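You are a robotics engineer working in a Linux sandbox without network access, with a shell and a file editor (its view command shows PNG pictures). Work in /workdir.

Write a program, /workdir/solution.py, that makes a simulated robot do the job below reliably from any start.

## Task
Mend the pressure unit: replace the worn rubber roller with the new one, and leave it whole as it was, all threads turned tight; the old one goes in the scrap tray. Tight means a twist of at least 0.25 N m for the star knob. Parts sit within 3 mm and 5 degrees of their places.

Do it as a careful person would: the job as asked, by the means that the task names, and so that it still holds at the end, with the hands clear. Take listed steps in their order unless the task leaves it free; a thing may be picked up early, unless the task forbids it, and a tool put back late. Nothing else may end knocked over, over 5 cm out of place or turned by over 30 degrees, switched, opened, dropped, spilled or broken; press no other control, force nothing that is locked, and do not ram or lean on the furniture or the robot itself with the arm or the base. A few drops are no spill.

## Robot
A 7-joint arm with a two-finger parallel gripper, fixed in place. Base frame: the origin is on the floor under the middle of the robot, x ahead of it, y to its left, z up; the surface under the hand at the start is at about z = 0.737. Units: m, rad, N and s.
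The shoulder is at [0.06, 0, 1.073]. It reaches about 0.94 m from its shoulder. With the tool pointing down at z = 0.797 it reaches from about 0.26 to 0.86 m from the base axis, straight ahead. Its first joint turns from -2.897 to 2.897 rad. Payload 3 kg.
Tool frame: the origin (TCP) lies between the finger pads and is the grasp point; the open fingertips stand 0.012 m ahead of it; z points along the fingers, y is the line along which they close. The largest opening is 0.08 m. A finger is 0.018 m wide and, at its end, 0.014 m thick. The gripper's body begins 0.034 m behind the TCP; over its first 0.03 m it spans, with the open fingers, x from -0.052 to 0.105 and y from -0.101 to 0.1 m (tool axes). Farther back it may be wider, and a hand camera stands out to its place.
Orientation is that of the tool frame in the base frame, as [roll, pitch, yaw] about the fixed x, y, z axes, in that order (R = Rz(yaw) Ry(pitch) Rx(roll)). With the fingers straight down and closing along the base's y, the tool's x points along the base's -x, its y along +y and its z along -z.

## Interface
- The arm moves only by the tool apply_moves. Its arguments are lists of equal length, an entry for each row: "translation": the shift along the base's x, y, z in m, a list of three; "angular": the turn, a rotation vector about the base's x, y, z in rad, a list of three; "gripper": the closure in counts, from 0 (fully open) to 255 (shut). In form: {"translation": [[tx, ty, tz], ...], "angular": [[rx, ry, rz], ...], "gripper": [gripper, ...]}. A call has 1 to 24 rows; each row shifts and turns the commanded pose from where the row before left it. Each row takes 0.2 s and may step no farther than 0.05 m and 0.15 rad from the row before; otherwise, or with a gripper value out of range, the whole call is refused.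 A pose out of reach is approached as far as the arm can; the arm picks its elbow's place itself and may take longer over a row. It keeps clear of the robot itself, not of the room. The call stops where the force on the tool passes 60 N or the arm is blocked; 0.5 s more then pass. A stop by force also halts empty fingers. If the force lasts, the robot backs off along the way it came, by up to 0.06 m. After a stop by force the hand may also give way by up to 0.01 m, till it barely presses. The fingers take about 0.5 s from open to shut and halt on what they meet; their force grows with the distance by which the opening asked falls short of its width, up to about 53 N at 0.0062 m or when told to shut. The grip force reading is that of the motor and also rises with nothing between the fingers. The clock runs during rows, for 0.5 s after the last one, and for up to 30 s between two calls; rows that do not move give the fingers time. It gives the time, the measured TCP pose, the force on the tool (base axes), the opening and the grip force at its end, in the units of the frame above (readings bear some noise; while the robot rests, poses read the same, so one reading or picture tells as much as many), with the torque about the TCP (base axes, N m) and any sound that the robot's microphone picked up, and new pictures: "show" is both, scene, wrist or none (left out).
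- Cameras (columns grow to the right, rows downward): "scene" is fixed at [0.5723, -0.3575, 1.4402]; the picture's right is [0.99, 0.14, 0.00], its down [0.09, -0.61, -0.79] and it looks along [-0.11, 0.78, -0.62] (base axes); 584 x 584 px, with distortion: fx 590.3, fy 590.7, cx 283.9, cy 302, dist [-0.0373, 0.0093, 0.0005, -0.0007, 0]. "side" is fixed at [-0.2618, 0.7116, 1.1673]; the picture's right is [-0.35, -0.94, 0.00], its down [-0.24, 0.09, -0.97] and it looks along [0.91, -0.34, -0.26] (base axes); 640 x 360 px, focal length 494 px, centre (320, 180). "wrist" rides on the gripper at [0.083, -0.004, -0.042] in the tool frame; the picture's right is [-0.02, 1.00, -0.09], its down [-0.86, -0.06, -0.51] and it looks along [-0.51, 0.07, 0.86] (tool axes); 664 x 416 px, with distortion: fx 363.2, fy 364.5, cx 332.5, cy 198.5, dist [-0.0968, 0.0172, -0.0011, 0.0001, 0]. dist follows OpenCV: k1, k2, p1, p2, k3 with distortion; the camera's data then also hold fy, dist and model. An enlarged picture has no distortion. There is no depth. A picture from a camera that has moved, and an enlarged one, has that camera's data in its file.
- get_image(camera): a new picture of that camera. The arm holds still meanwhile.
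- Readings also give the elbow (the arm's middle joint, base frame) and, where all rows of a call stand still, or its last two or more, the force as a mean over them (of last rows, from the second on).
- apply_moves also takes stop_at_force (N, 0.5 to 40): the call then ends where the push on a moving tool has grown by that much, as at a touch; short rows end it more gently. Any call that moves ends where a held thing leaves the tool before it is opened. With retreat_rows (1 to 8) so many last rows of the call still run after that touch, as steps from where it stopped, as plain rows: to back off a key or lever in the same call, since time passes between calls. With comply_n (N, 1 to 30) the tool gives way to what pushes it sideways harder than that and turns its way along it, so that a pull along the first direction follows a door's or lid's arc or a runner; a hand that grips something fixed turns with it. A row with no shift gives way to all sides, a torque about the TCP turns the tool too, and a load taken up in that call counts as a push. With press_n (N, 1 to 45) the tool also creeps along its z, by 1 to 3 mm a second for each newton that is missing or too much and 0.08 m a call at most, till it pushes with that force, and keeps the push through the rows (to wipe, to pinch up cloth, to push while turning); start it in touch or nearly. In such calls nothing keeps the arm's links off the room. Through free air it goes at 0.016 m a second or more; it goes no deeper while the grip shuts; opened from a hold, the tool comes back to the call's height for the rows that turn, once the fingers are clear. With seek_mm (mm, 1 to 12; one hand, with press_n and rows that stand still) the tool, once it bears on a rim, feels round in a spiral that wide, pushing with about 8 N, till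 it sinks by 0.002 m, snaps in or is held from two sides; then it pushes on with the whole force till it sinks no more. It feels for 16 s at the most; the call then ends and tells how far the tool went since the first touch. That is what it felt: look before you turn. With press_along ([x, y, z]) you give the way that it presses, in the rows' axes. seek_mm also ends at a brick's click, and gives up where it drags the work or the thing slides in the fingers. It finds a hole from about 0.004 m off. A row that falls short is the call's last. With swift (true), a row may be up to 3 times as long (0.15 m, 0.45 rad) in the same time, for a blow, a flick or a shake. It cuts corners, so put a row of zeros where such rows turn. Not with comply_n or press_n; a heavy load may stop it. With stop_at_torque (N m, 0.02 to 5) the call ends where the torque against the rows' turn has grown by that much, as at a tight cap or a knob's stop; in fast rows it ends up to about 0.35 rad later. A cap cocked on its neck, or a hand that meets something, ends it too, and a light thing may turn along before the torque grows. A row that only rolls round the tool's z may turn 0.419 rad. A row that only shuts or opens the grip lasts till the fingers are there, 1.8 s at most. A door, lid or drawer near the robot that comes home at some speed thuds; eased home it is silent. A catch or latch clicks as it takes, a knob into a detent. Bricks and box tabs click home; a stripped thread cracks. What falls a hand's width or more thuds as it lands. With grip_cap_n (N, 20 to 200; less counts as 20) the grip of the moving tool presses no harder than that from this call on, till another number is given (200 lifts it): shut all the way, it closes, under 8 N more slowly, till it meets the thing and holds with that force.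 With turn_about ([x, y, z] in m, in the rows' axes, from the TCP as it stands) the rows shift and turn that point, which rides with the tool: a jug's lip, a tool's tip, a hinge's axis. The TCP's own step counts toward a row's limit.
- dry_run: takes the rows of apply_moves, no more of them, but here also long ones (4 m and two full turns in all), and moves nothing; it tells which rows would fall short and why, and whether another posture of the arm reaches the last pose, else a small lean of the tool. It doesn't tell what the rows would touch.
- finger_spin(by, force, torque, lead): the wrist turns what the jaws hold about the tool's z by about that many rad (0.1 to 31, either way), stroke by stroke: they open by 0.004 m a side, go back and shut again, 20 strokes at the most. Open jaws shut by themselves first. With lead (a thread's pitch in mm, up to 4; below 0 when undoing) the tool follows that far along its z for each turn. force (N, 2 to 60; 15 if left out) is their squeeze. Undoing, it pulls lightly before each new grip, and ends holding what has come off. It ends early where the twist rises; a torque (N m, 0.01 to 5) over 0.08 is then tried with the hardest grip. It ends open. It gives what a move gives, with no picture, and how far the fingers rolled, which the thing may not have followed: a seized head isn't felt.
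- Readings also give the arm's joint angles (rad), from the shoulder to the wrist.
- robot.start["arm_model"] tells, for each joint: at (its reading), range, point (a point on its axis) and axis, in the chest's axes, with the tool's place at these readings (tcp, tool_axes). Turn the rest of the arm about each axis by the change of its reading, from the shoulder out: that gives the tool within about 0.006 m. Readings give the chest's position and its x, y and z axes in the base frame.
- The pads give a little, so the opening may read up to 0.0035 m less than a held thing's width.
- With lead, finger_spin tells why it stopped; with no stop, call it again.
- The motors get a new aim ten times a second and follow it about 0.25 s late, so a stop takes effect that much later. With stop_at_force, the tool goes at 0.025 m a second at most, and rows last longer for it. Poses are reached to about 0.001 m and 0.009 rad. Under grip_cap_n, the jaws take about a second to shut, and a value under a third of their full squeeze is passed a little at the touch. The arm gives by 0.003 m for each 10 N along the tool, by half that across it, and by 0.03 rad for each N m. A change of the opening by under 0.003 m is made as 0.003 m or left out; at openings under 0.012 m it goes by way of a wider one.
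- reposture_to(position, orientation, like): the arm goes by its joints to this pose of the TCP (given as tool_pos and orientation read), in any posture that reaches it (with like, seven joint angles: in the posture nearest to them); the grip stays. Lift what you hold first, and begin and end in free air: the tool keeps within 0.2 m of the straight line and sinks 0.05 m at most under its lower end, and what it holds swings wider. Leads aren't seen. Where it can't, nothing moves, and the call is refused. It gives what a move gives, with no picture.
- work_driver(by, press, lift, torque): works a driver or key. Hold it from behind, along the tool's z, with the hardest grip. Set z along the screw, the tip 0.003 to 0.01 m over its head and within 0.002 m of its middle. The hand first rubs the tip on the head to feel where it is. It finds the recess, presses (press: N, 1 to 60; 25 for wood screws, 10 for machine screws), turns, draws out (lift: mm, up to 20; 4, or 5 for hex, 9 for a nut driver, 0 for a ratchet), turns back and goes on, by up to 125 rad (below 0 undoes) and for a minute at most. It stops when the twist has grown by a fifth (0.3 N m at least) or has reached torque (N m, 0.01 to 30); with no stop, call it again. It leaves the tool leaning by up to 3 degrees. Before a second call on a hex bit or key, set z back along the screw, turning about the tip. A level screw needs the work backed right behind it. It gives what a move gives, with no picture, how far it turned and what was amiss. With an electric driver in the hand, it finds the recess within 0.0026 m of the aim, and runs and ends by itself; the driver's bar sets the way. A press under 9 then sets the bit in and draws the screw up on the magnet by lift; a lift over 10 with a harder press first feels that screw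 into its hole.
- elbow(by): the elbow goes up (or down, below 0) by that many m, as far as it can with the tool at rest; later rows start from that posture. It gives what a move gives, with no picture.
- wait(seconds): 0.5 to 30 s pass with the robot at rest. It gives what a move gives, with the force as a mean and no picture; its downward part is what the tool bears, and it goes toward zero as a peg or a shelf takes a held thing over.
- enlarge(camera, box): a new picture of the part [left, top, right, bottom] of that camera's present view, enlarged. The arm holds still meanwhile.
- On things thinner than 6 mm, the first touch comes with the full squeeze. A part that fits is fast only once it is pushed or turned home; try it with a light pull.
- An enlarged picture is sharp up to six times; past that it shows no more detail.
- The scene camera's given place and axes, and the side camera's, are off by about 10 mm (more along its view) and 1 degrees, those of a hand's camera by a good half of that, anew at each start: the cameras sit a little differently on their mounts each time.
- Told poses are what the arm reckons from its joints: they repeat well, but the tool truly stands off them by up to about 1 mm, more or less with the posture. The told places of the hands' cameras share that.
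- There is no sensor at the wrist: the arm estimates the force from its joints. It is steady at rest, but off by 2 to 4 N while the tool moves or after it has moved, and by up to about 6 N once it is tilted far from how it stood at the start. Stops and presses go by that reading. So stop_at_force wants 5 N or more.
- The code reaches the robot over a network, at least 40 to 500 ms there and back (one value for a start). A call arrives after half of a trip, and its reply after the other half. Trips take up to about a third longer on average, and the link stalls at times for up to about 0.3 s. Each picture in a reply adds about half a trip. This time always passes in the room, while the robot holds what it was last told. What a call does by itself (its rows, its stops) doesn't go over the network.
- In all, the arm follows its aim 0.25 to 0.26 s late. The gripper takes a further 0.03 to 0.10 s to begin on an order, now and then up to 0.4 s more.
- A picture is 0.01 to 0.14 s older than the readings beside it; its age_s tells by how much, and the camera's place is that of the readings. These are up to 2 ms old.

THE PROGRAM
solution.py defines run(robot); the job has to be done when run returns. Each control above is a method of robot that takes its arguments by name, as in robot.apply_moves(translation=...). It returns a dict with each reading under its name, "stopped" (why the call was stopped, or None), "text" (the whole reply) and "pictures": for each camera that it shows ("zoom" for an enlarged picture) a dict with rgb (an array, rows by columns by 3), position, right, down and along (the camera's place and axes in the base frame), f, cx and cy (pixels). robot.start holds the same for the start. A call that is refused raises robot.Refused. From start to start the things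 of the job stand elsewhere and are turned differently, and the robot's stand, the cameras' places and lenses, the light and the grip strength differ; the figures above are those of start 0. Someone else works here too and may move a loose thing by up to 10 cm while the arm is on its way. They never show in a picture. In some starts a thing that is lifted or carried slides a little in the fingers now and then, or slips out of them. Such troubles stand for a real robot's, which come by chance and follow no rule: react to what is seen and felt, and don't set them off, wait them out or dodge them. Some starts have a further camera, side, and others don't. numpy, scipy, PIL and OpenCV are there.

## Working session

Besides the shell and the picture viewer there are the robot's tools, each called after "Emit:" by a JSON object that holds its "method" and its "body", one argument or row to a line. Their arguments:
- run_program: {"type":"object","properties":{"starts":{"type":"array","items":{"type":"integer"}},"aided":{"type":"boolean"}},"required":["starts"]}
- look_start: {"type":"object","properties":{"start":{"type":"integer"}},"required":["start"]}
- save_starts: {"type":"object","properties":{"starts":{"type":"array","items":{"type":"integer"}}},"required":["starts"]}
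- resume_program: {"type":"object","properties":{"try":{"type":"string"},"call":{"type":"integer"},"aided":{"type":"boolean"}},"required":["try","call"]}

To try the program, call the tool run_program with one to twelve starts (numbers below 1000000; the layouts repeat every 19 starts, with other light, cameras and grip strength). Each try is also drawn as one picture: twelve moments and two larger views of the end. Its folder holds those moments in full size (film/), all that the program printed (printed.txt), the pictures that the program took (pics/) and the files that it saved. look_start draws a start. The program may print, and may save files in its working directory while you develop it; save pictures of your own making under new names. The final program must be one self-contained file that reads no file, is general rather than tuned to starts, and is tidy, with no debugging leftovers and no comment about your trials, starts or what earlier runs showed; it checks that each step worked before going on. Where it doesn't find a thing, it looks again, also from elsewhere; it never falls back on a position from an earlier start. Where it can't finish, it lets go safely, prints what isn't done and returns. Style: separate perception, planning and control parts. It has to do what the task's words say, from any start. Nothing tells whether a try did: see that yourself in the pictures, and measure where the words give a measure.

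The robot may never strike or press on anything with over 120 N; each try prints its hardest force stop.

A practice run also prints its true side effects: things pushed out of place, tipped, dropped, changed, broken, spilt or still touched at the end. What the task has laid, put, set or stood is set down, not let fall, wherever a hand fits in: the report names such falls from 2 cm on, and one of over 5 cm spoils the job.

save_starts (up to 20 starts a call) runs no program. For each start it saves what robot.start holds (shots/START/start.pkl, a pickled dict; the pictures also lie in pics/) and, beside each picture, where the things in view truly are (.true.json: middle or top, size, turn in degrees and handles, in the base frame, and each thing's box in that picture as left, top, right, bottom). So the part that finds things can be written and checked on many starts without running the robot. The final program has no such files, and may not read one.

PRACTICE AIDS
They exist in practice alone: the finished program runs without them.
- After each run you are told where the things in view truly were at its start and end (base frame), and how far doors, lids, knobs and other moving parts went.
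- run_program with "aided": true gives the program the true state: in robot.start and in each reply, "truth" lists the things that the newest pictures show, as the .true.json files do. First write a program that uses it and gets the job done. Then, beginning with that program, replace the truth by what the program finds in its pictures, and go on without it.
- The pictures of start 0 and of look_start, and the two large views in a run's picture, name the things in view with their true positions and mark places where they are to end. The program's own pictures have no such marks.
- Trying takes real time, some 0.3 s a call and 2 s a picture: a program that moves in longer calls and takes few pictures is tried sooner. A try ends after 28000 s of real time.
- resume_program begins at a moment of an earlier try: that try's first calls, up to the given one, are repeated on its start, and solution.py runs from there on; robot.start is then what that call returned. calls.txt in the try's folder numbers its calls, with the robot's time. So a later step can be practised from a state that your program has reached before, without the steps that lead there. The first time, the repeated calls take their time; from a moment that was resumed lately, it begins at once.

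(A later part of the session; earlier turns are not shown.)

Emit:
{"method": "run_program", "body": {
  "starts": [1,2,3,4,5,6,9,12],
  "aided": true
}}

```text
start 1: the program ran to its end; ended at 913 s after 491 calls; force stops 0; side effects: none; picture: runs/013_start1/film.png
truly, at the start (base frame, m): new roller middle [0.297, 0.629, 0.755], turned -35.0 degrees; steel roller middle [0.114, 0.606, 0.78], turned 2.0 degrees; steel roller middle [0.16, 0.607, 0.78], turned 2.0 degrees; bridge plate middle [0.106, 0.606, 0.812], turned 2.0 degrees; finger guard middle [0.106, 0.606, 0.812], turned 2.0 degrees; star knob middle [0.013, 0.602, 0.834], turned 2.0 degrees; star knob middle [0.2, 0.609, 0.836], turned 90.0 degrees; worn rubber roller middle [0.057, 0.604, 0.773], turned 2.0 degrees; scrap top [0.45, 0.608, 0.741], turned 11.0 degrees
truly, at the end (base frame, m): new roller middle [0.056, 0.603, 0.773], turned -65.0 degrees; steel roller middle [0.114, 0.605, 0.78], turned 2.0 degrees; steel roller middle [0.16, 0.607, 0.78], turned 2.0 degrees; bridge plate middle [0.106, 0.605, 0.812], turned 2.0 degrees; finger guard middle [0.106, 0.605, 0.812], turned 2.0 degrees; star knob middle [0.012, 0.602, 0.834], turned 66.0 degrees; star knob middle [0.2, 0.608, 0.834], turned 111.0 degrees; worn rubber roller middle [0.45, 0.607, 0.759], turned 56.0 degrees; scrap top [0.45, 0.608, 0.741], turned 11.0 degrees; roller base middle [0.106, 0.605, 0.785], turned 2.0 degrees; roller leaflet middle [0.035, 0.845, 0.87], turned -6.0 degrees; scrap tray middle [0.45, 0.608, 0.751], turned 11.0 degrees
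new roller height -0.0003230638746795078
collar height 7.654503198506468e-06
bridge plate height 4.717172656543145e-05
Trying again: the finger guard didn't go home.
finger guard height -0.00026924276840101236
The first star knob isn't where it was; looking for it.
stop at -4.5185694452775337e-05 0.14
first star knob height -0.00018764041985064317
The second star knob isn't where it was; looking for it.
stop at -0.0004676992665797414 -0.11
second star knob height -0.0009787009584786288
cpu 50 calls 491 pics 44

start 2: the program ran to its end; ended at 368 s after 188 calls; force stops 0; side effects: pu worn is still touched; picture: runs/013_start2/film.png
truly, at the start (base frame, m): new roller middle [0.481, 0.605, 0.752], turned -62.0 degrees; steel roller middle [0.289, 0.682, 0.776], turned 11.0 degrees; steel roller middle [0.334, 0.69, 0.776], turned 11.0 degrees; bridge plate middle [0.282, 0.68, 0.808], turned 11.0 degrees; finger guard middle [0.282, 0.68, 0.808], turned 11.0 degrees; star knob middle [0.19, 0.663, 0.83], turned 11.0 degrees; star knob middle [0.373, 0.697, 0.832], turned -136.0 degrees; worn rubber roller middle [0.233, 0.671, 0.77], turned 11.0 degrees; scrap top [0.633, 0.616, 0.737], turned -3.0 degrees
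truly, at the end (base frame, m): new roller middle [0.481, 0.605, 0.752], turned -62.0 degrees; brass collar middle [0.026, 0.629, 0.74], turned 101.0 degrees; steel roller middle [0.288, 0.681, 0.776], turned 11.0 degrees; steel roller middle [0.333, 0.689, 0.776], turned 11.0 degrees; bridge plate middle [0.037, 0.775, 0.739], turned 11.0 degrees; finger guard middle [0.21, 0.522, 0.742], turned 12.0 degrees; star knob middle [0.109, 0.627, 0.747], turned 72.0 degrees; star knob middle [0.382, 0.578, 0.747], turned -156.0 degrees; worn rubber roller middle [0.231, 0.669, 0.862], turned 11.0 degrees; scrap top [0.633, 0.616, 0.737], turned -3.0 degrees; roller base middle [0.28, 0.679, 0.781], turned 11.0 degrees; roller leaflet middle [0.375, 1.026, 0.866], turned -8.0 degrees; scrap tray middle [0.633, 0.616, 0.748], turned -3.0 degrees
Trying again: the hand has no room at the worn roller.
Trying again: the hand has no room at the worn roller.
Trying again: the hand has no room at the worn roller.
Trying again: the hand has no room at the worn roller.
Traceback (most recent call last):
  File "solution.py", line 1528, in run
    try: _run(Tap(robot))
         ~~~~^^^^^^^^^^^^
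  File "solution.py", line 1466, in run
    job.persist(job.scrap, WORN)
    ~~~~~~~~~~~^^^^^^^^^^^^^^^^^
  File "solution.py", line 1523, in _per
    dlog('==',step.__name__,name,'call',_S['n'],'t',round(j.arm.reply['clock'])); _pk.dump(_state(j),open(f"state{_S['n']}.pkl",'wb')); return _persist(j,step,name)
                                                                                                                                               ~~~~~~~~^^^^^^^^^^^^^
  File "solution.py", line 1458, in persist
    raise Trouble(f"the {name} defied all tries")
<run_path>.Trouble: the worn roller defied all tries

cpu 42 calls 188 pics 19

start 3: the program ran to its end; ended at 398 s after 196 calls; force stops 0; side effects: pu worn is still touched; picture: runs/013_start3/film.png
truly, at the start (base frame, m): new roller middle [0.459, 0.579, 0.749], turned 67.0 degrees; brass collar middle [0.223, 0.651, 0.794], turned -22.0 degrees; steel roller middle [0.279, 0.629, 0.775], turned -22.0 degrees; steel roller middle [0.323, 0.611, 0.775], turned -22.0 degrees; bridge plate middle [0.271, 0.632, 0.808], turned -22.0 degrees; finger guard middle [0.271, 0.632, 0.808], turned -22.0 degrees; star knob middle [0.181, 0.668, 0.831], turned -22.0 degrees; star knob middle [0.361, 0.596, 0.834], turned 42.0 degrees; worn rubber roller middle [0.223, 0.651, 0.768], turned -22.0 degrees; scrap top [0.618, 0.597, 0.735], turned -7.0 degrees
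truly, at the end (base frame, m): new roller middle [0.459, 0.579, 0.749], turned 67.0 degrees; brass collar middle [0.074, 0.625, 0.738], turned -67.0 degrees; steel roller middle [0.278, 0.629, 0.775], turned -22.0 degrees; steel roller middle [0.322, 0.611, 0.775], turned -22.0 degrees; bridge plate middle [0.608, 0.453, 0.737], turned -22.0 degrees; finger guard middle [-0.102, 0.675, 0.74], turned -22.0 degrees; star knob middle [0.085, 0.707, 0.745], turned 61.0 degrees; star knob middle [0.426, 0.485, 0.745], turned 22.0 degrees; worn rubber roller middle [0.223, 0.651, 0.864], turned -21.0 degrees; scrap top [0.618, 0.597, 0.735], turned -7.0 degrees; roller base middle [0.271, 0.632, 0.78], turned -22.0 degrees; roller leaflet middle [0.439, 0.949, 0.863], turned -7.0 degrees; scrap tray middle [0.618, 0.597, 0.746], turned -7.0 degrees
Trying again: the hand has no room at the worn roller.
Trying again: the hand has no room at the worn roller.
Trying again: the hand has no room at the worn roller.
Trying again: the hand has no room at the worn roller.
Traceback (most recent call last):
  File "solution.py", line 1528, in run
    try: _run(Tap(robot))
         ~~~~^^^^^^^^^^^^
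  File "solution.py", line 1466, in run
    job.persist(job.scrap, WORN)
    ~~~~~~~~~~~^^^^^^^^^^^^^^^^^
  File "solution.py", line 1523, in _per
    dlog('==',step.__name__,name,'call',_S['n'],'t',round(j.arm.reply['clock'])); _pk.dump(_state(j),open(f"state{_S['n']}.pkl",'wb')); return _persist(j,step,name)
                                                                                                                                               ~~~~~~~~^^^^^^^^^^^^^
  File "solution.py", line 1458, in persist
    raise Trouble(f"the {name} defied all tries")
<run_path>.Trouble: the worn roller defied all tries

cpu 43 calls 196 pics 19

start 4: the program ran to its end; ended at 893 s after 496 calls; force stops 0; side effects: none; picture: runs/013_start4/film.png
truly, at the start (base frame, m): new roller middle [0.409, 0.559, 0.753], turned -85.0 degrees; brass collar middle [0.129, 0.627, 0.795], turned -7.0 degrees; steel roller middle [0.185, 0.62, 0.777], turned -7.0 degrees; steel roller middle [0.229, 0.615, 0.777], turned -7.0 degrees; bridge plate middle [0.177, 0.621, 0.808], turned -7.0 degrees; finger guard middle [0.177, 0.621, 0.808], turned -7.0 degrees; star knob middle [0.086, 0.632, 0.832], turned -35.0 degrees; star knob middle [0.268, 0.61, 0.83], turned -7.0 degrees; worn rubber roller middle [0.129, 0.627, 0.771], turned -7.0 degrees; scrap top [0.522, 0.614, 0.739], turned 10.0 degrees; roller base middle [0.177, 0.621, 0.782], turned -7.0 degrees
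truly, at the end (base frame, m): new roller middle [0.137, 0.629, 0.771], turned -142.0 degrees; brass collar middle [0.137, 0.629, 0.795], turned -34.0 degrees; steel roller middle [0.183, 0.598, 0.777], turned -34.0 degrees; steel roller middle [0.22, 0.572, 0.777], turned -34.0 degrees; bridge plate middle [0.177, 0.602, 0.808], turned -34.0 degrees; finger guard middle [0.177, 0.603, 0.808], turned -34.0 degrees; star knob middle [0.101, 0.654, 0.83], turned -21.0 degrees; star knob middle [0.253, 0.551, 0.83], turned 31.0 degrees; worn rubber roller middle [0.523, 0.616, 0.757], turned 39.0 degrees; scrap top [0.523, 0.615, 0.739], turned 10.0 degrees; roller base middle [0.177, 0.602, 0.782], turned -34.0 degrees; roller leaflet middle [0.325, 0.801, 0.868], turned 2.0 degrees; scrap tray middle [0.523, 0.615, 0.751], turned 10.0 degrees
new roller height -0.0002606505067731524
collar height -0.00045922457607006084
bridge plate height -0.0001875265786036584
finger guard height -0.0007494212782123144
stop at -0.0003936067446326383 -0.06
The unit isn't where it was; looking for it.
first star knob height -0.0005809124383497899
stop at -0.00024046394752414227 -0.11
The unit isn't where it was; looking for it.
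second star knob height -4.717182619584648e-05
cpu 73 calls 496 pics 43

start 5: the program ran to its end; ended at 824 s after 445 calls; force stops 0; side effects: none; picture: runs/013_start5/film.png
truly, at the start (base frame, m): new roller middle [0.386, 0.622, 0.749], turned -45.0 degrees; steel roller middle [0.184, 0.614, 0.774], turned 3.0 degrees; steel roller middle [0.23, 0.617, 0.774], turned 3.0 degrees; bridge plate middle [0.176, 0.614, 0.806], turned 3.0 degrees; finger guard middle [0.176, 0.614, 0.806], turned 3.0 degrees; star knob middle [0.082, 0.609, 0.829], turned -161.0 degrees; star knob middle [0.27, 0.619, 0.828], turned 3.0 degrees; worn rubber roller middle [0.126, 0.611, 0.767], turned 3.0 degrees; scrap top [0.531, 0.594, 0.735], turned -11.0 degrees; roller base middle [0.176, 0.614, 0.779], turned 3.0 degrees
truly, at the end (base frame, m): new roller middle [0.127, 0.609, 0.767], turned -76.0 degrees; steel roller middle [0.184, 0.612, 0.774], turned 3.0 degrees; steel roller middle [0.23, 0.614, 0.774], turned 3.0 degrees; bridge plate middle [0.177, 0.611, 0.806], turned 3.0 degrees; finger guard middle [0.177, 0.612, 0.806], turned 3.0 degrees; star knob middle [0.083, 0.607, 0.828], turned 68.0 degrees; star knob middle [0.27, 0.616, 0.829], turned -22.0 degrees; worn rubber roller middle [0.534, 0.601, 0.754], turned 19.0 degrees; scrap top [0.533, 0.596, 0.735], turned -11.0 degrees; roller base middle [0.176, 0.611, 0.779], turned 3.0 degrees; roller leaflet middle [0.289, 0.93, 0.864], turned 11.0 degrees; scrap tray middle [0.533, 0.596, 0.747], turned -11.0 degrees
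new roller height 9.892400608491059e-05
collar height 0.0008127824498574965
bridge plate height 0.0017270580993878903
The finger guard isn't where it was; looking for it.
finger guard height 0.00015983392426721643
The first star knob isn't where it was; looking for it.
stop at -0.0002066520025861678 -0.23
first star knob height -0.00023724020126125733
stop at 0.0006407033176599416 -0.01
second star knob height 0.00034393182665859445
cpu 54 calls 445 pics 43

start 6: the program ran to its end; ended at 615 s after 319 calls; force stops 0; side effects: pu guard is still touched; picture: runs/013_start6/film.png
truly, at the start (base frame, m): new roller middle [0.277, 0.445, 0.756], turned -112.0 degrees; steel roller middle [0.116, 0.562, 0.781], turned 10.0 degrees; steel roller middle [0.161, 0.57, 0.781], turned 10.0 degrees; bridge plate middle [0.109, 0.56, 0.812], turned 10.0 degrees; finger guard middle [0.109, 0.56, 0.812], turned 10.0 degrees; star knob middle [0.017, 0.544, 0.835], turned 10.0 degrees; star knob middle [0.2, 0.577, 0.836], turned 90.0 degrees; worn rubber roller middle [0.06, 0.552, 0.774], turned 10.0 degrees; scrap top [0.429, 0.581, 0.743], turned -5.0 degrees; roller base middle [0.109, 0.56, 0.786], turned 10.0 degrees
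truly, at the end (base frame, m): new roller middle [0.06, 0.551, 0.774], turned -154.0 degrees; brass collar middle [0.061, 0.552, 0.799], turned 11.0 degrees; steel roller middle [0.117, 0.562, 0.781], turned 11.0 degrees; steel roller middle [0.161, 0.57, 0.781], turned 11.0 degrees; bridge plate middle [0.109, 0.561, 0.812], turned 11.0 degrees; finger guard middle [0.102, 0.559, 0.865], turned 11.0 degrees; star knob middle [-0.06, 0.489, 0.752], turned -174.0 degrees; star knob middle [0.29, 0.574, 0.752], turned -81.0 degrees; worn rubber roller middle [0.431, 0.583, 0.761], turned 55.0 degrees; scrap top [0.429, 0.582, 0.743], turned -5.0 degrees; roller base middle [0.109, 0.561, 0.786], turned 11.0 degrees; roller leaflet middle [0.164, 0.842, 0.871], turned -18.0 degrees; scrap tray middle [0.429, 0.582, 0.754], turned -5.0 degrees
The unit isn't where it was; looking for it.
new roller height -0.0006663358850164114
collar height -0.00018076018246449
bridge plate height 0.00016115365827318318
Trying again: the finger guard didn't go home.
Trying again: the finger guard didn't go home.
Trying again: the finger guard didn't go home.
Trying again: the finger guard didn't go home.
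Traceback (most recent call last):
  File "solution.py", line 1528, in run
    try: _run(Tap(robot))
         ~~~~^^^^^^^^^^^^
  File "solution.py", line 1468, in run
    job.persist(job.refit, name)
    ~~~~~~~~~~~^^^^^^^^^^^^^^^^^
  File "solution.py", line 1523, in _per
    dlog('==',step.__name__,name,'call',_S['n'],'t',round(j.arm.reply['clock'])); _pk.dump(_state(j),open(f"state{_S['n']}.pkl",'wb')); return _persist(j,step,name)
                                                                                                                                               ~~~~~~~~^^^^^^^^^^^^^
  File "solution.py", line 1458, in persist
    raise Trouble(f"the {name} defied all tries")
<run_path>.Trouble: the finger guard defied all tries

cpu 83 calls 319 pics 37

start 9: the program ran to its end; ended at 413 s after 189 calls; force stops 0; side effects: pu worn is still touched; picture: runs/013_start9/film.png
truly, at the start (base frame, m): new roller middle [0.76, 0.377, 0.761], turned 130.0 degrees; steel roller middle [0.608, 0.437, 0.786], turned -45.0 degrees; steel roller middle [0.641, 0.404, 0.786], turned -45.0 degrees; bridge plate middle [0.602, 0.442, 0.819], turned -45.0 degrees; finger guard middle [0.602, 0.442, 0.819], turned -45.0 degrees; star knob middle [0.534, 0.51, 0.842], turned 109.0 degrees; star knob middle [0.67, 0.375, 0.842], turned -45.0 degrees; worn rubber roller middle [0.566, 0.478, 0.779], turned -45.0 degrees; scrap top [0.85, 0.269, 0.746], turned 130.0 degrees; roller base middle [0.602, 0.442, 0.791], turned -45.0 degrees
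truly, at the end (base frame, m): new roller middle [0.76, 0.377, 0.761], turned 130.0 degrees; brass collar middle [0.414, 0.485, 0.749], turned -74.0 degrees; steel roller middle [0.607, 0.436, 0.786], turned -45.0 degrees; steel roller middle [0.64, 0.403, 0.786], turned -45.0 degrees; bridge plate middle [0.788, 0.117, 0.748], turned -45.0 degrees; finger guard middle [0.29, 0.611, 0.751], turned -45.0 degrees; star knob middle [0.46, 0.583, 0.756], turned -2.0 degrees; star knob middle [0.673, 0.259, 0.756], turned 60.0 degrees; worn rubber roller middle [0.564, 0.477, 0.874], turned -45.0 degrees; scrap top [0.85, 0.269, 0.746], turned 130.0 degrees; roller base middle [0.601, 0.442, 0.791], turned -45.0 degrees; scrap tray middle [0.85, 0.269, 0.757], turned 130.0 degrees; roller leaflet middle [0.946, 0.617, 0.875], turned -50.0 degrees
Trying again: the hand has no room at the worn roller.
Trying again: the hand has no room at the worn roller.
Trying again: the hand has no room at the worn roller.
Trying again: the hand has no room at the worn roller.
Traceback (most recent call last):
  File "solution.py", line 1528, in run
    try: _run(Tap(robot))
         ~~~~^^^^^^^^^^^^
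  File "solution.py", line 1466, in run
    job.persist(job.scrap, WORN)
    ~~~~~~~~~~~^^^^^^^^^^^^^^^^^
  File "solution.py", line 1523, in _per
    dlog('==',step.__name__,name,'call',_S['n'],'t',round(j.arm.reply['clock'])); _pk.dump(_state(j),open(f"state{_S['n']}.pkl",'wb')); return _persist(j,step,name)
                                                                                                                                               ~~~~~~~~^^^^^^^^^^^^^
  File "solution.py", line 1458, in persist
    raise Trouble(f"the {name} defied all tries")
<run_path>.Trouble: the worn roller defied all tries

cpu 41 calls 189 pics 19

start 12: the program ran to its end; ended at 366 s after 191 calls; force stops 0; side effects: the hand isn't clear of pu worn; picture: runs/013_start12/film.png
truly, at the start (base frame, m): new roller middle [0.357, 0.59, 0.751], turned 162.0 degrees; steel roller middle [0.16, 0.696, 0.776], turned 6.0 degrees; steel roller middle [0.205, 0.701, 0.776], turned 6.0 degrees; bridge plate middle [0.152, 0.696, 0.808], turned 6.0 degrees; finger guard middle [0.152, 0.696, 0.808], turned 6.0 degrees; star knob middle [0.059, 0.686, 0.831], turned 125.0 degrees; star knob middle [0.245, 0.706, 0.83], turned 6.0 degrees; worn rubber roller middle [0.103, 0.69, 0.769], turned 6.0 degrees; scrap top [0.481, 0.695, 0.737], turned 3.0 degrees; roller base middle [0.152, 0.696, 0.781], turned 6.0 degrees
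truly, at the end (base frame, m): new roller middle [0.357, 0.59, 0.751], turned 162.0 degrees; brass collar middle [-0.051, 0.714, 0.74], turned -38.0 degrees; steel roller middle [0.16, 0.696, 0.776], turned 6.0 degrees; steel roller middle [0.205, 0.702, 0.776], turned 6.0 degrees; bridge plate middle [-0.113, 0.546, 0.739], turned 7.0 degrees; finger guard middle [0.166, 0.557, 0.742], turned 6.0 degrees; star knob middle [-0.022, 0.639, 0.747], turned 66.0 degrees; star knob middle [0.333, 0.697, 0.747], turned -179.0 degrees; worn rubber roller middle [0.101, 0.692, 0.822], turned 8.0 degrees; scrap top [0.481, 0.695, 0.737], turned 3.0 degrees; roller base middle [0.152, 0.696, 0.781], turned 6.0 degrees; roller leaflet middle [0.072, 0.981, 0.866], turned -3.0 degrees; scrap tray middle [0.481, 0.695, 0.748], turned 3.0 degrees
Trying again: the hand has no room at the worn roller.
Trying again: the hand has no room at the worn roller.
Trying again: the hand has no room at the worn roller.
Trying again: the hand has no room at the worn roller.
Traceback (most recent call last):
  File "solution.py", line 1528, in run
    try: _run(Tap(robot))
         ~~~~^^^^^^^^^^^^
  File "solution.py", line 1466, in run
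    job.persist(job.scrap, WORN)
    ~~~~~~~~~~~^^^^^^^^^^^^^^^^^
  File "solution.py", line 1523, in _per
    dlog('==',step.__name__,name,'call',_S['n'],'t',round(j.arm.reply['clock'])); _pk.dump(_state(j),open(f"state{_S['n']}.pkl",'wb')); return _persist(j,step,name)
                                                                                                                                               ~~~~~~~~^^^^^^^^^^^^^
  File "solution.py", line 1458, in persist
    raise Trouble(f"the {name} defied all tries")
<run_path>.Trouble: the worn roller defied all tries

cpu 42 calls 191 pics 19
```

```bash
cd /workdir; for s in 1 2 3 4 5 6 9 12; do echo "--- $s"; grep -B1 "see_load" runs/013_start$s/log.txt | grep -v "^--" | paste - - | sed 's/  */ /g; s/\* see_load//' | cut -c1-150; done
```

```text
--- 1
 v9 ['star knob [-0. -0.3 11.4] t1']	  0.79 [-0.3 0. -0.9] [ -0.2 -0.3 -20.8]
 v11 ['star knob [ 0.5 -0.3 9.2] t0']	  0.77 [-0.6 -0.1 -1.3] [ 0.2 -0.8 -37.2]
 v13 ['finger gua [0.7 0.1 7.7] t0']	  1.00 [-0. 0. 1.] [-0. -0.1 0. ]
 v15 ['bridge pla [0.6 0.1 9.8] t0']	  0.76 [0.5 0.1 0.5] [ 0. -0.2 -0.1]
 v17 ['brass coll [0.7 0. 8.4] t0']	  0.87 [0.4 0. 0.9] [ 0. -0.1 0. ]
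 v19 ['worn rubbe [ 0.1 -0.4 14.1] t0']	  0.98 [-0.1 0. 0.4] [-0. -0. -0.]
 v20 ['worn rubbe [ 0.1 -0.4 14.1] t0']	  0.99 [-0.1 0. 0.3] [ 0. -0.1 -0. ]
 v22 ['new roller [-0.1 -0.6 14.7] t0']	  1.00 [ 0.2 -0.2 0.6] [ 0. -0.1 -0. ]
 v25 ['brass coll [-1. -0.1 9.5] t0']	  1.00 [ 0.5 -0. 0.6] [ 0. -0.2 0. ]
 v28 ['bridge pla [ 0.1 -0.3 11.2] t0']	  0.73 [ 0.2 -0.1 2.5] [-0. -0.1 0. ]
 v31 ['finger gua [-0.3 0.2 7.5] t0']	  0.91 [-0.1 -0.1 1.7] [-0. -0.1 -0.3]
 v32 ['finger gua [-0.1 -0.2 11.8] t0']	  0.90 [ 0. -0. 6.3] [-0. 0.1 0. ]
 v36 ['star knob [0. 0.2 9.4] t0']	  0.84 [ 0.1 -0. 0.1] [-0. -0.7 -0.2]
 v41 ['star knob [0.4 0.1 9.4] t0']	  0.68 [ 0.2 -0. 0.7] [ 0.3 -1.1 -0.3]
--- 2
 v9 ['star knob [ 0.2 -0.3 9.5] t0']	  0.71 [-1.3 0. -1.8] [ 0. 0.2 -9.8]
 v11 ['star knob [ 0.3 -0.4 10. ] t2']	  0.70 [ 0.4 -0. -1.9] [-0.1 -0.4 16.5]
 v13 ['finger gua [ 0.5 -0.5 7.1] t0']	  0.88 [-0.3 -0.2 -0.4] [ 0. 0. -0.3]
 v15 ['bridge pla [-0. -0.3 8.8] t1']	  0.78 [-0.3 -0.2 -0.7] [-0. -0. 0.2]
 v17 ['brass coll [-0.2 0.6 7.4] t1']	  0.83 [-0.7 -0.1 -0.6] [-0. 0.2 0. ]
--- 3
 v9 ['star knob [-0.4 -0.5 8.4] t1']	  0.77 [-0.7 -0. -1. ] [ 0.3 -0.6 -9.9]
 v11 ['star knob [0.3 0.3 8.5] t1']	  0.61 [-0.2 -0. -1.1] [-0. 0.1 -8.1]
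 v13 ['finger gua [0.2 0.4 7.5] t0']	  1.00 [-0. 0.1 0.4] [ 0. -0.2 0.1]
 v15 ['bridge pla [-0.9 -0. 8.3] t0']	  0.83 [0.1 0.2 0.4] [-0. -0.2 0.2]
 v17 ['brass coll [0.6 0.4 8. ] t0']	  0.81 [0.1 0. 0.7] [-0. -0.2 0. ]
--- 4
 v9 ['star knob [0. 0.4 9.8] t0']	  0.74 [-2.6 0.1 0.7] [ 0.3 -0.3 -34.6]
 v11 ['star knob [ 0.5 -0.4 8.4] t0']	  0.57 [-1.4 -0.1 0.2] [ 0.1 -0.1 -10.9]
 v13 ['finger gua [-0.8 -0.4 6. ] t0']	  1.00 [-0. -0.2 1. ] [ 0. 0. -0.1]
 v15 ['bridge pla [-0.6 -0. 9.7] t0']	  0.78 [ 0.8 -0.3 0.4] [-0. 0.1 -0.2]
 v17 ['brass coll [-1.3 0.1 7.9] t0']	  0.81 [-1. -0.1 0.8] [-0. 0. -0.]
 v19 ['worn rubbe [ 0.8 -0. 13.6] t0']	  0.69 [-0.7 -0.1 1.9] [ 0. -0.1 -0. ]
 v20 ['worn rubbe [ 0.2 0.2 13.8] t0']	  0.72 [ 0.1 -0. -0.1] [-0. -0.2 -0. ]
 v22 ['new roller [ 0.8 -0. 14. ] t0']	  0.98 [ 0.4 -0.2 0.3] [-0. 0.1 -0. ]
 v25 ['brass coll [-0.2 -0.2 8.4] t0']	  0.66 [-0.7 -0.1 0.6] [-0. 0.4 0. ]
 v28 ['bridge pla [-0.5 0. 9. ] t0']	  0.83 [ 0.2 -0.2 0.8] [ 0. -0. -0.1]
 v31 ['finger gua [-1.5 0.4 6.8] t0']	  0.83 [-0.1 -0.2 1.7] [-0. 0.5 -0.5]
 v34 ['star knob [-0.4 -0.3 8.8] t0']	  0.78 [-1.3 -0.1 1.2] [-0. -0.1 -0.6]
 v39 ['star knob [-0.1 -0.3 8.8] t0']	  0.62 [-0.4 -0.1 0.3] [-0.1 -0.1 -2.5]
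--- 5
 v9 ['star knob [-0.3 -0.4 8.4] t1']	  0.74 [ 0.4 -0. -0.2] [ 0.1 -0.9 -25.3]
 v11 ['star knob [ 1.1 -0.6 9.3] t1']	  0.68 [ 0.2 -0. 0.8] [-0.1 -1.4 -9.8]
 v13 ['finger gua [-1. 0.7 6.4] t1']	  0.58 [6. 0. 1.2] [-0. 0.5 -0.3]
 v15 ['bridge pla [-0.8 0.3 7.5] t1']	  0.69 [ 0.6 -0.1 -0.6] [-0. -0.6 -0.4]
 v17 ['brass coll [-0. -0.7 6.9] t1']	  0.59 [-0.3 -0.1 0.1] [ 0. -0.4 -0. ]
 v19 ['worn rubbe [-0.7 -0.7 13.3] t0']	  0.57 [-0.4 0. -1.4] [-0. -7.6 0. ]
 v20 ['worn rubbe [-1.4 0.1 13. ] t5']	  0.63 [ 0.8 -0. -0.3] [-0. 0.4 -0. ]
 v22 ['new roller [-1.7 -0.4 13.5] t1']	  0.65 [-0.5 -0. 0.9] [-0. -0. 0.]
 v25 ['brass coll [-0.6 0.5 7.1] t1']	  0.69 [-0.5 -0. -0.1] [ 0. -0.1 -0. ]
 v28 ['bridge pla [-0.6 0.4 9.2] t0']	  0.58 [ 0.4 -0.1 -0.6] [-0. -0.6 -0.4]
 v32 ['finger gua [-1.4 0.7 6.2] t0']	  0.57 [-0.2 -0.2 0.5] [-0. 0.1 -0.7]
 v36 ['star knob [ 2.2 -1. 8.4] t1']	  0.57 [-1.5 -0. 3.5] [ -0.2 0.5 -53.7]
 v40 ['star knob [-1.9 -0.7 8.8] t0']	  0.69 [-0.2 -0. -0.2] [ 0.2 -0.9 -61.7]
--- 6
 v9 ['star knob [0.9 0.4 8.5] t1']	  0.60 [-0.6 -0. 0.3] [-0.1 -1. -9.9]
 v13 ['star knob [ 0.1 -0.7 8.6] t0']	  0.71 [ 0.9 -0.1 -0.9] [ 0. -0.1 -27.5]
 v15 ['finger gua [-0.3 -0.2 6.2] t0']	  0.80 [-0.1 -0.1 0.6] [-0. 0.3 -0.3]
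 v17 ['bridge pla [ 0.4 -0.2 8.3] t1']	  0.77 [ 0.2 -0.2 -0.2] [ 0. -0.2 -0.2]
 v19 ['brass coll [-0.4 -0.1 7.1] t1']	  0.84 [-0.1 -0. 0.4] [-0. -0.1 -0. ]
 v21 ['worn rubbe [-0.5 -0.1 14.6] t0']	  1.00 [ 0.2 -0.3 0.2] [ 0. -0. -0.]
 v22 ['worn rubbe [-0.5 -0.1 14.6] t0']	  1.00 [ 0.2 -0.3 0.1] [ 0. -0.2 -0. ]
 v24 ['new roller [ 0.8 -0.1 18.8] t1']	  0.86 [-0.2 -0.2 3.2] [-0. -2.2 0. ]
 v27 ['brass coll [ 0.3 -0.7 8.1] t0']	  0.65 [ 0.7 -0. 0. ] [0. 0.1 0. ]
 v30 ['bridge pla [-0.5 -0.4 8.8] t0']	  0.78 [ 0. -0.3 0.2] [ 0. -0.1 -0.2]
 v33 ['finger gua [-0.6 0.1 11. ] t0']	  1.00 [ 6. -0.3 5. ] [ 0. 0.1 -0.1]
 v34 ['finger gua [-0.9 0. 10.3] t0']	  1.00 [ 0. 0. -0.5] [-0. -0.1 0.1]
 v35 ['finger gua [-0.9 -0.5 10.4] t0']	  0.96 [-0. -0.3 -0.2] [ 0. 0.1 -0.1]
 v36 ['finger gua [-0.5 -0.3 10.1] t0']	  0.96 [-0. -0. -0.1] [-0. -0. 0.]
--- 9
 v9 ['star knob [ 0.3 -0.3 10. ] t0']	  0.81 [-0.3 0. -0.7] [ -0.1 -0.9 -41.8]
 v11 ['star knob [-0.4 -0.1 12.7] t0']	  0.76 [ 0.3 -0. 2.6] [ -0. -0.5 -10.2]
 v13 ['finger gua [-0.1 0.3 5.9] t0']	  0.82 [-0. -0.1 -0.5] [-0. -0.1 -0.2]
 v15 ['bridge pla [-1.2 0.8 8. ] t0']	  0.75 [-0.1 -0. -1.4] [-0. -0.4 0.2]
 v17 ['brass coll [1.3 0.2 6.6] t1']	  0.92 [ 0.1 0.1 -1. ] [ 0. -0. 0.]
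--- 12
 v9 ['star knob [ 2.4 -0.6 8.2] t1']	  0.79 [ 2.6 0.1 -1.3] [ 0.2 1.4 -6.6]
 v11 ['star knob [-0.9 1. 9.2] t1']	  0.81 [-0.3 0.2 -0.5] [-0.1 -1. -8.1]
 v13 ['finger gua [-1.5 0.4 7.2] t0']	  0.83 [-0.1 0.2 0.7] [ 0. -0.2 0.3]
 v15 ['bridge pla [-0. 0.9 8.9] t0']	  0.87 [0.4 0.1 0.6] [-0. -0.1 -0.1]
 v17 ['brass coll [1. 0.3 8.3] t0']	  0.92 [-0.2 0.2 0.7] [ 0. -0.2 0. ]
```

```bash
cd /workdir && cat > dev/lg.sh <<'E'
#!/bin/bash
# compact log printer
sed "s/  */ /g; s/\[ /[/g; s/ \]/]/g; s/-0\. /0 /g; s/-0\.\]/0]/g; s/\. / /g; s/\.\]/]/g; s/ d\[0 0 0\]//; s/ a\[0 0 0\]//; s/'stop_at_/s/; s/['{}:]//g; s/stopped in row/STOP/; s/show wrist//" | cut -c1-${1:-150}
E
chmod +x dev/lg.sh; for s in 4 5 1; do echo "--- $s"; grep -B3 -A22 "^stop at" runs/013_start$s/log.txt | grep -v "^  \*\|^  v" | sed 's/.*n\([0-9]*\) d.* a\[\(.*\)\] g\([0-9]*\).* y\([-0-9.]*\) F\[\(.*\)\] T\([-0-9.e]*\) w\([0-9.]*\) q\([-0-9.]*\) *\(s*\).*/g\3 y\4 T\6 w\7\9;/' | tr '\n' ' '; echo; done
```

```text
--- 4
g105 y72.7 T-0.01 w47.3; g255 y72.6 T0.02 w34.5; g255 y9.1 T-0.06 w34.5s; stop at -0.0003936067446326383 -0.06 g105 y9.6 T0.02 w47.3; g255 y9.6 T0.07 w34.5; g255 y8.2 T0.42 w34.5; g255 y6.7 T0.36 w34.5; g255 y5.2 T0.42 w34.5; g255 y3.4 T0.48 w34.5; g255 y1.6 T0.35 w34.5; g255 y0.2 T0.43 w34.5; g255 y-1.8 T0.28 w34.5; g255 y-3.3 T0.41 w34.5; g255 y-5.1 T0.37 w34.5; g255 y-7.6 T0.14 w34.5; g255 y-8.5 T0.5 w34.5; g255 y-10.5 T0.5 w34.5; g255 y-12.3 T0.0 w34.5; g255 y-14.0 T0.21 w34.5; g255 y-15.7 T0.18 w34.5; g255 y-17.3 T0.3 w34.5; g255 y-19.3 T0.38 w34.5; g255 y-20.9 T0.45 w34.5; g255 y-22.6 T0.38 w34.5; g255 y-24.3 T0.1 w34.5; -- g105 y55.3 T0.12 w47.3; g255 y55.2 T0.1 w34.5; g255 y-6.7 T-0.11 w34.5s; stop at -0.00024046394752414227 -0.11 g105 y-6.1 T0.14 w47.3; g255 y-6.1 T0.15 w34.2;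 g255 y-7.2 T0.4 w34.2; g255 y-8.8 T0.37 w34.2; g255 y-10.7 T0.5 w34.2; g255 y-12.1 T0.32 w34.2; g255 y-13.9 T0.37 w34.2; g255 y-15.8 T0.15 w34.2; g255 y-17.6 T0.3 w34.2; g255 y-19.6 T0.22 w34.2; g255 y-21.1 T0.26 w34.2; g255 y-22.7 T0.19 w34.2; g255 y-24.0 T0.56 w34.2; g255 y-26.0 T0.37 w34.2; g255 y-27.6 T0.38 w34.2; g255 y-29.4 T0.44 w34.2; g255 y-31.4 T0.59 w34.2; g255 y-32.6 T0.74 w34.2; g105 y-33.7 T0.05 w47.3; g105 y-33.7 T-0.14 w47.3; g105 y-33.3 T-0.05 w47.3; g105 y-33.3 T-0.05 w47.3; 
--- 5
g255 y-8.5 T-0.08 w35.0; g255 y-89.9 T-0.14 w35.0; g255 y-151.1 T-0.23 w35.0s; stop at -0.0002066520025861678 -0.23 g102 y-151.0 T-0.1 w47.9; g255 y-151.0 T0.01 w34.7; g255 y-152.3 T0.06 w34.7; g255 y-153.9 T0.23 w34.7; g255 y-155.7 T0.11 w34.7; g255 y-157.2 T0.07 w34.7; g255 y-159.1 T0.33 w34.7; g255 y-160.6 T0.19 w34.7; g255 y-162.3 T0.16 w34.7; g255 y-164.2 T0.37 w34.7; g255 y-165.8 T0.15 w34.7; g255 y-167.4 T0.23 w34.7; g255 y-168.9 T0.45 w34.7; g255 y-170.9 T0.23 w34.7; g255 y-172.2 T0.25 w34.7; g255 y-173.9 T0.34 w34.7; g255 y-175.8 T0.51 w34.7; g102 y-176.4 T-0.3 w47.9; g102 y-176.5 T-0.33 w47.9; g102 y-176.5 T-0.2 w47.9; g102 y-176.5 T-0.2 w47.9; -- g255 y56.9 T-0.05 w35.0; g255 y-104.2 T-0.18 w35.0; g255 y-172.1 T-0.01 w35.0s; stop at 0.0006407033176599416 -0.01 g102 y-172.0 T0.03 w48.2; g255 y-172.0 T0.05 w35.0; g255 y-173.6 T-0.02 w35.0; g255 y-175.4 T-0.03 w35.0; g255 y-177.1 T0.07 w35.0; g255 y-178.7 T-0.07 w35.0; g255 y179.4 T-0.14 w35.0; g255 y177.9 T-0.16 w35.0; g255 y176.1 T-0.16 w35.0; g255 y174.2 T-0.17 w35.0; g255 y172.4 T-0.15 w35.0; g255 y170.9 T-0.01 w35.0; g255 y169.0 T-0.24 w35.0; g255 y167.5 T-0.06 w35.0; g255 y165.7 T-0.04 w35.0; g255 y164.1 T-0.08 w35.0; g255 y162.2 T-0.13 w35.0; g255 y160.7 T-0.11 w35.0; g255 y158.9 T-0.11 w35.0; g255 y157.2 T-0.2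 w35.0; g255 y155.4 T0.04 w35.0; g255 y153.8 T-0.17 w35.0; 
--- 1
g255 y-1.6 T-0.08 w35.3; g255 y-82.9 T-0.08 w35.3; g255 y-117.3 T0.14 w35.3s; stop at -4.5185694452775337e-05 0.14 g102 y-117.2 T-0.05 w48.2; g255 y-117.2 T-0.16 w35.0; g255 y-118.6 T0.17 w35.0; g255 y-120.3 T0.19 w35.0; g255 y-121.9 T0.22 w35.0; g255 y-123.7 T0.04 w35.0; g255 y-125.4 T0.35 w35.0; g102 y-125.9 T-0.01 w48.0; g102 y-126.0 T0.03 w48.0; g102 y-125.9 T-0.06 w48.0; g102 y-125.9 T-0.06 w48.0; first star knob height -0.00018764041985064317 == refit second star knob call 386 t 719 g102 y-87.7 T-0.11 w48.0; g102 y-87.7 T-0.03 w48.0; The second star knob isn't where it was; looking for it. -- g255 y-19.0 T-0.05 w35.3; g255 y-100.5 T-0.08 w35.3; g255 y-133.6 T-0.11 w35.3s; stop at -0.0004676992665797414 -0.11 g102 y-133.5 T0.07 w48.2; g255 y-133.5 T0.22 w35.0; g255 y-134.8 T-0.16 w35.0; g255 y-136.4 T0.01 w35.0; g255 y-138.1 T0.06 w35.0; g255 y-139.7 T0.13 w35.0; g255 y-141.5 T0.26 w35.0; g255 y-143.4 T0.28 w35.0; g255 y-144.8 T0.27 w35.0; g255 y-146.7 T0.06 w35.0; g255 y-148.4 T0.14 w35.0; g255 y-150.3 T0.11 w35.0; g255 y-151.5 T0.29 w35.0; g255 y-153.2 T0.29 w35.0; g255 y-154.7 T0.4 w35.0; g255 y-156.3 T0.38 w35.0; g255 y-158.2 T0.5 w35.0; g255 y-159.6 T0.61 w35.0; g255 y-161.5 T0.65 w35.0; g255 y-163.0 T0.51 w35.0; g255 y-164.8 T0.6 w35.0; g255 y-166.6 T0.7 w35.0; 
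```

```bash
cd /workdir && sed -n '/== scrap/,/== refit new/p' runs/013_start5/log.txt | dev/lg.sh 170; echo; grep -B8 -A12 "The unit isn't" runs/013_start6/log.txt | dev/lg.sh 170; echo;  sed -n '/== scrap/,$p' runs/013_start12/log.txt | head -24| dev/lg.sh 170; grep -h "find_tray\|seek_leaflet\|calibrate" runs/013_start*/log.txt | grep -v None | dev/lg.sh 170
```

```text
== scrap worn roller call 170 t 360
 #171 t363 n14 d[169.6 90.8 76.8] a[0.2 0.1 -89.7] g131 -> p[87.6 668.9 860.6] y-146.2 F[1.7 1.5 0.7] T-0.04 w38.9 q1.09 
 #172 t364 n1 g131  -> p[87.5 668.9 860.9] y-146.0 F[2 1.4 0.8] T-0.03 w38.9 q1.08 
 v18 
 * convincing unit True q0.76 c1.00 [175.8 612.2 730.5] y3.66 t0.0 s0.960
 #173 t366 n5 d[37.6 -59.7 -58.2] a[0 0 0.2] g52 -> p[125.8 609.8 802.5] y-146.0 F[-1 0.1 1.2] T0.03 w63.7 q1.05 
 #174 t368 n5 d[0 0 -21.8] g52 sforce 10 -> p[125.5 609.4 780.9] y-146.0 F[0.9 0.9 1.9] T-0.04 w63.7 q1.06 
 #175 t369 n1 d[0.3 -0.2 0.2] a[0.1 -0.1 -0.2] g52 -> p[125.6 609.2 780.9] y-146.0 F[0.8 1 1.8] T-0.03 w63.7 q1.06 
 #176 t370 n2 g255 -> p[125.4 609.2 780.8] y-146.6 F[0.7 -0.1 1.3] T-0.09 w51.2 q1.07 
 #177 t373 n14 d[0 0 65.6] g255 sforce 10 -> p[126 609.2 847.2] y-146.6 F[0.1 2.3 -4.1] T-0.2 w51.2 q1.03 
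 #178 t378 n21 d[451.1 -20.6 13.2] a[0.4 -0.1 45.2] g255 -> p[577.4 588.2 860.1] y-101.4 F[-0.2 0.8 -2.6] T-0.02 w51.2 q-0.41 
 #179 t379 n1 g255  -> p[577.2 588.4 860.3] y-101.4 F[-0.2 0.7 -2.6] T-0.03 w51.2 q-0.41 
 v19 [worn rubbe [-0.7 -0.7 13.3] t0]
 * see_load 0.57 [-0.4 0 -1.4] [0 -7.6 0]
 #180 t382 n6 d[-42.2 13 -49.8] a[-4.9 2.5 -29.9] g255 -> p[534.6 602.1 811.2] y-131.2 F[0.3 0.3 -1.8] T-0.08 w51.2 q0.13 
 #181 t382 n1 g255  -> p[534.9 601.8 810.1] y-131.1 F[-0.5 -0.4 -1.3] T-0.06 w51.2 q0.13 
 v20 [worn rubbe [-1.4 0.1 13] t5]
 * see_load 0.63 [0.8 0 -0.3] [0 0.4 0]
 #182 t384 n1 g255 -> p[534.9 601.8 810.3] y-131.1 F[-0.6 -0.4 -1.3] T-0.06 w51.2 q0.13 
 #183 t386 n11 d[0 0 -50.2] g255 sforce 7 -> p[535.4 602.3 768.5] y-131.1 F[-2.3 0.3 -0.6] T0.09 w51.2 q0.13 STOP 11 the force on the tool changed by as much as was asked
 #184 t388 n3 d[0 0 -7.2] g255 sforce 10 -> p[535.6 602.3 768.4] y-131.1 F[-1.6 -0.4 0] T0.08 w51.2 q0.13 STOP 3 the force on the tool changed by as much as was asked; th
 #185 t389 n2 g52 -> p[534.6 601.6 768.2] y-131.1 F[-1.7 0.5 -0.2] T-0.11 w63.4 q0.12 
 #186 t390 n2 d[0 0 40] g52 -> p[534.6 601.5 807.5] y-131.1 F[-1 0 0.7] T-0.08 w63.4 q0.13 
== refit new roller call 186 t 390

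 #74 t188 n11 d[0 0 -50.4] g255 sforce 7 -> p[-59.1 488.9 761] y-114.4 F[0.6 -1.6 0.8] T-0.07 w35.0 q0.93 STOP 11 the force on the tool changed by as much as was asked; t
 #75 t189 n2 g103 -> p[-59.2 488.9 761] y-114.4 F[0.5 -1.8 0.5] T-0.07 w47.9 q0.93 
 #76 t190 n2 d[0 0 40] g103 -> p[-59.1 488 801.3] y-114.5 F[-1 -0.8 -1.1] T-0.1 w47.9 q0.89 
== set_aside second star knob call 76 t 190
 #77 t193 n12 d[260 89.1 82.8] a[-0.7 0.3 11.2] g103 -> p[200.6 577.7 884] y-103.2 F[0.3 -2 0.1] T-0.07 w47.9 q0.08 
 #78 t194 n1 g103  -> p[200.6 577.5 884.2] y-103.3 F[0.8 -2.2 -0.6] T-0.05 w47.9 q0.09 
 v10 
 * convincing unit False q0.55 c1.00 [109.3 560.3 737.7] y10.65 t0.0 s0.948
The unit isnt where it was; looking for it.
 * search [(0.55, [109.3 560.3 737.7] y10.65 t0.0 s0.948), 0.54, 0.29, 0.23, 0.22]
 * convincing unit False q0.55 c1.00 [109.3 560.3 737.7] y10.65 t0.0 s0.948
 * convincing unit False q0.54 c1.00 [109.2 560.4 737.7] y10.64 t0.0 s0.948
 * convincing unit False q0.29 c1.00 [139.6 566.1 737.6] y10.63 t0.0 s0.948
 * convincing unit False q0.23 c1.00 [66.5 555.8 738.6] y3.91 t0.0 s0.948
 * convincing unit False q0.22 c1.00 [112.6 545 738.7] y19.63 t0.0 s0.948
 #79 t210 n8 d[-84.2 -108.6 98.4] a[0 0 8.2] g103 -> p[116.2 468.8 981.7] y-95.4 F[0.7 -1.8 -0.1] T-0.14 w47.9 q-0.06 
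 #80 t210 n1 g103  -> p[116.2 469 981.9] y-95.4 F[0.6 -1.6 -0.3] T-0.17 w47.9 q-0.06 
 v11 
 * search [(0.73, [109.5 560.3 738.4] y10.66 t0.0 s0.948), 0.73, 0.27, 0.19, 0.0]
 * convincing unit True q0.73 c1.00 [109.5 560.3 738.4] y10.66 t0.0 s0.948
 #81 t235 n8 d[84.1 108.1 -98.4] a[0 0 -8.2] g103 -> p[200.1 577.3 883.7] y-103.0 F[0.1 -2.2 1] T-0.09 w47.9 q0.09 

== scrap worn roller call 181 t 349
 #182 t353 n14 d[113.3 32.2 75.7] a[-0.6 0.3 -90.1] g132 -> p[62 747.2 864.1] y-144.4 F[-0.1 0 0.2] T0.0 w39.0 q1.03 
 #183 t354 n1 g132  -> p[62 747.3 864.4] y-144.2 F[-0.6 0 0.1] T0.04 w39.0 q1.03 
 v18 
 * convincing unit True q0.77 c1.00 [151.1 696.3 733.5] y6.07 t0.0 s0.949
 #184 t356 n5 d[39.9 -56.3 -58.2] g53 -> p[102.7 691 806.9] y-144.2 F[0.4 -0.1 -0.4] T0.11 w63.0 q0.99 
 #185 t357 n5 d[0 0 -21.8] g53 sforce 10 -> p[102 690.7 784.3] y-144.2 F[1.1 -0.7 0] T0.06 w63.0 q0.99 
 #186 t359 n2 g255 -> p[102.4 690.5 784.4] y-144.2 F[1.1 -0.3 -0.5] T0.1 w51.0 q0.99 
 #187 t362 n13 d[0 0 64.9] g255 sforce 10 -> p[102 691.2 848.4] y-144.2 F[0.5 -0.7 -1.6] T0.07 w51.0 q0.98 
Trying again the hand has no room at the worn roller.
 #188 t364 n5 d[0 0.5 24.2] a[-0.2 0 0] g255 sforce 20 -> p[102.1 691.5 873.2] y-144.2 F[0.7 0.1 -1.1] T0.07 w0.0 q0.98 STOP 5 the held thing left the tool; the commanded
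Trying again the hand has no room at the worn roller.
 #189 t365 n1 g255 sforce 20 -> p[102 691.7 873.2] y-144.2 F[1.1 0 -0.8] T0.03 w0.0 q0.98 
Trying again the hand has no room at the worn roller.
 #190 t366 n1 d[-0.1 0.2 0] a[0.1 -0.1 0] g255 sforce 20 -> p[102.1 691.7 873.1] y-144.2 F[1.1 0.1 -1] T0.03 w0.0 q0.98 
Trying again the hand has no room at the worn roller.
 #191 t366 n1 d[0.1 0 -0.1] g255 sforce 20 -> p[102.1 691.7 873.1] y-144.2 F[1.1 0.1 -1] T0.03 w0.0 q0.98 
Traceback (most recent call last)
 File "solution.py", line 1528, in run
 try _run(Tap(robot))
 ~~~~^^^^^^^^^^^^
 File "solution.py", line 1466, in run
 job.persist(job.scrap, WORN)
 ~~~~~~~~~~~^^^^^^^^^^^^^^^^^
```

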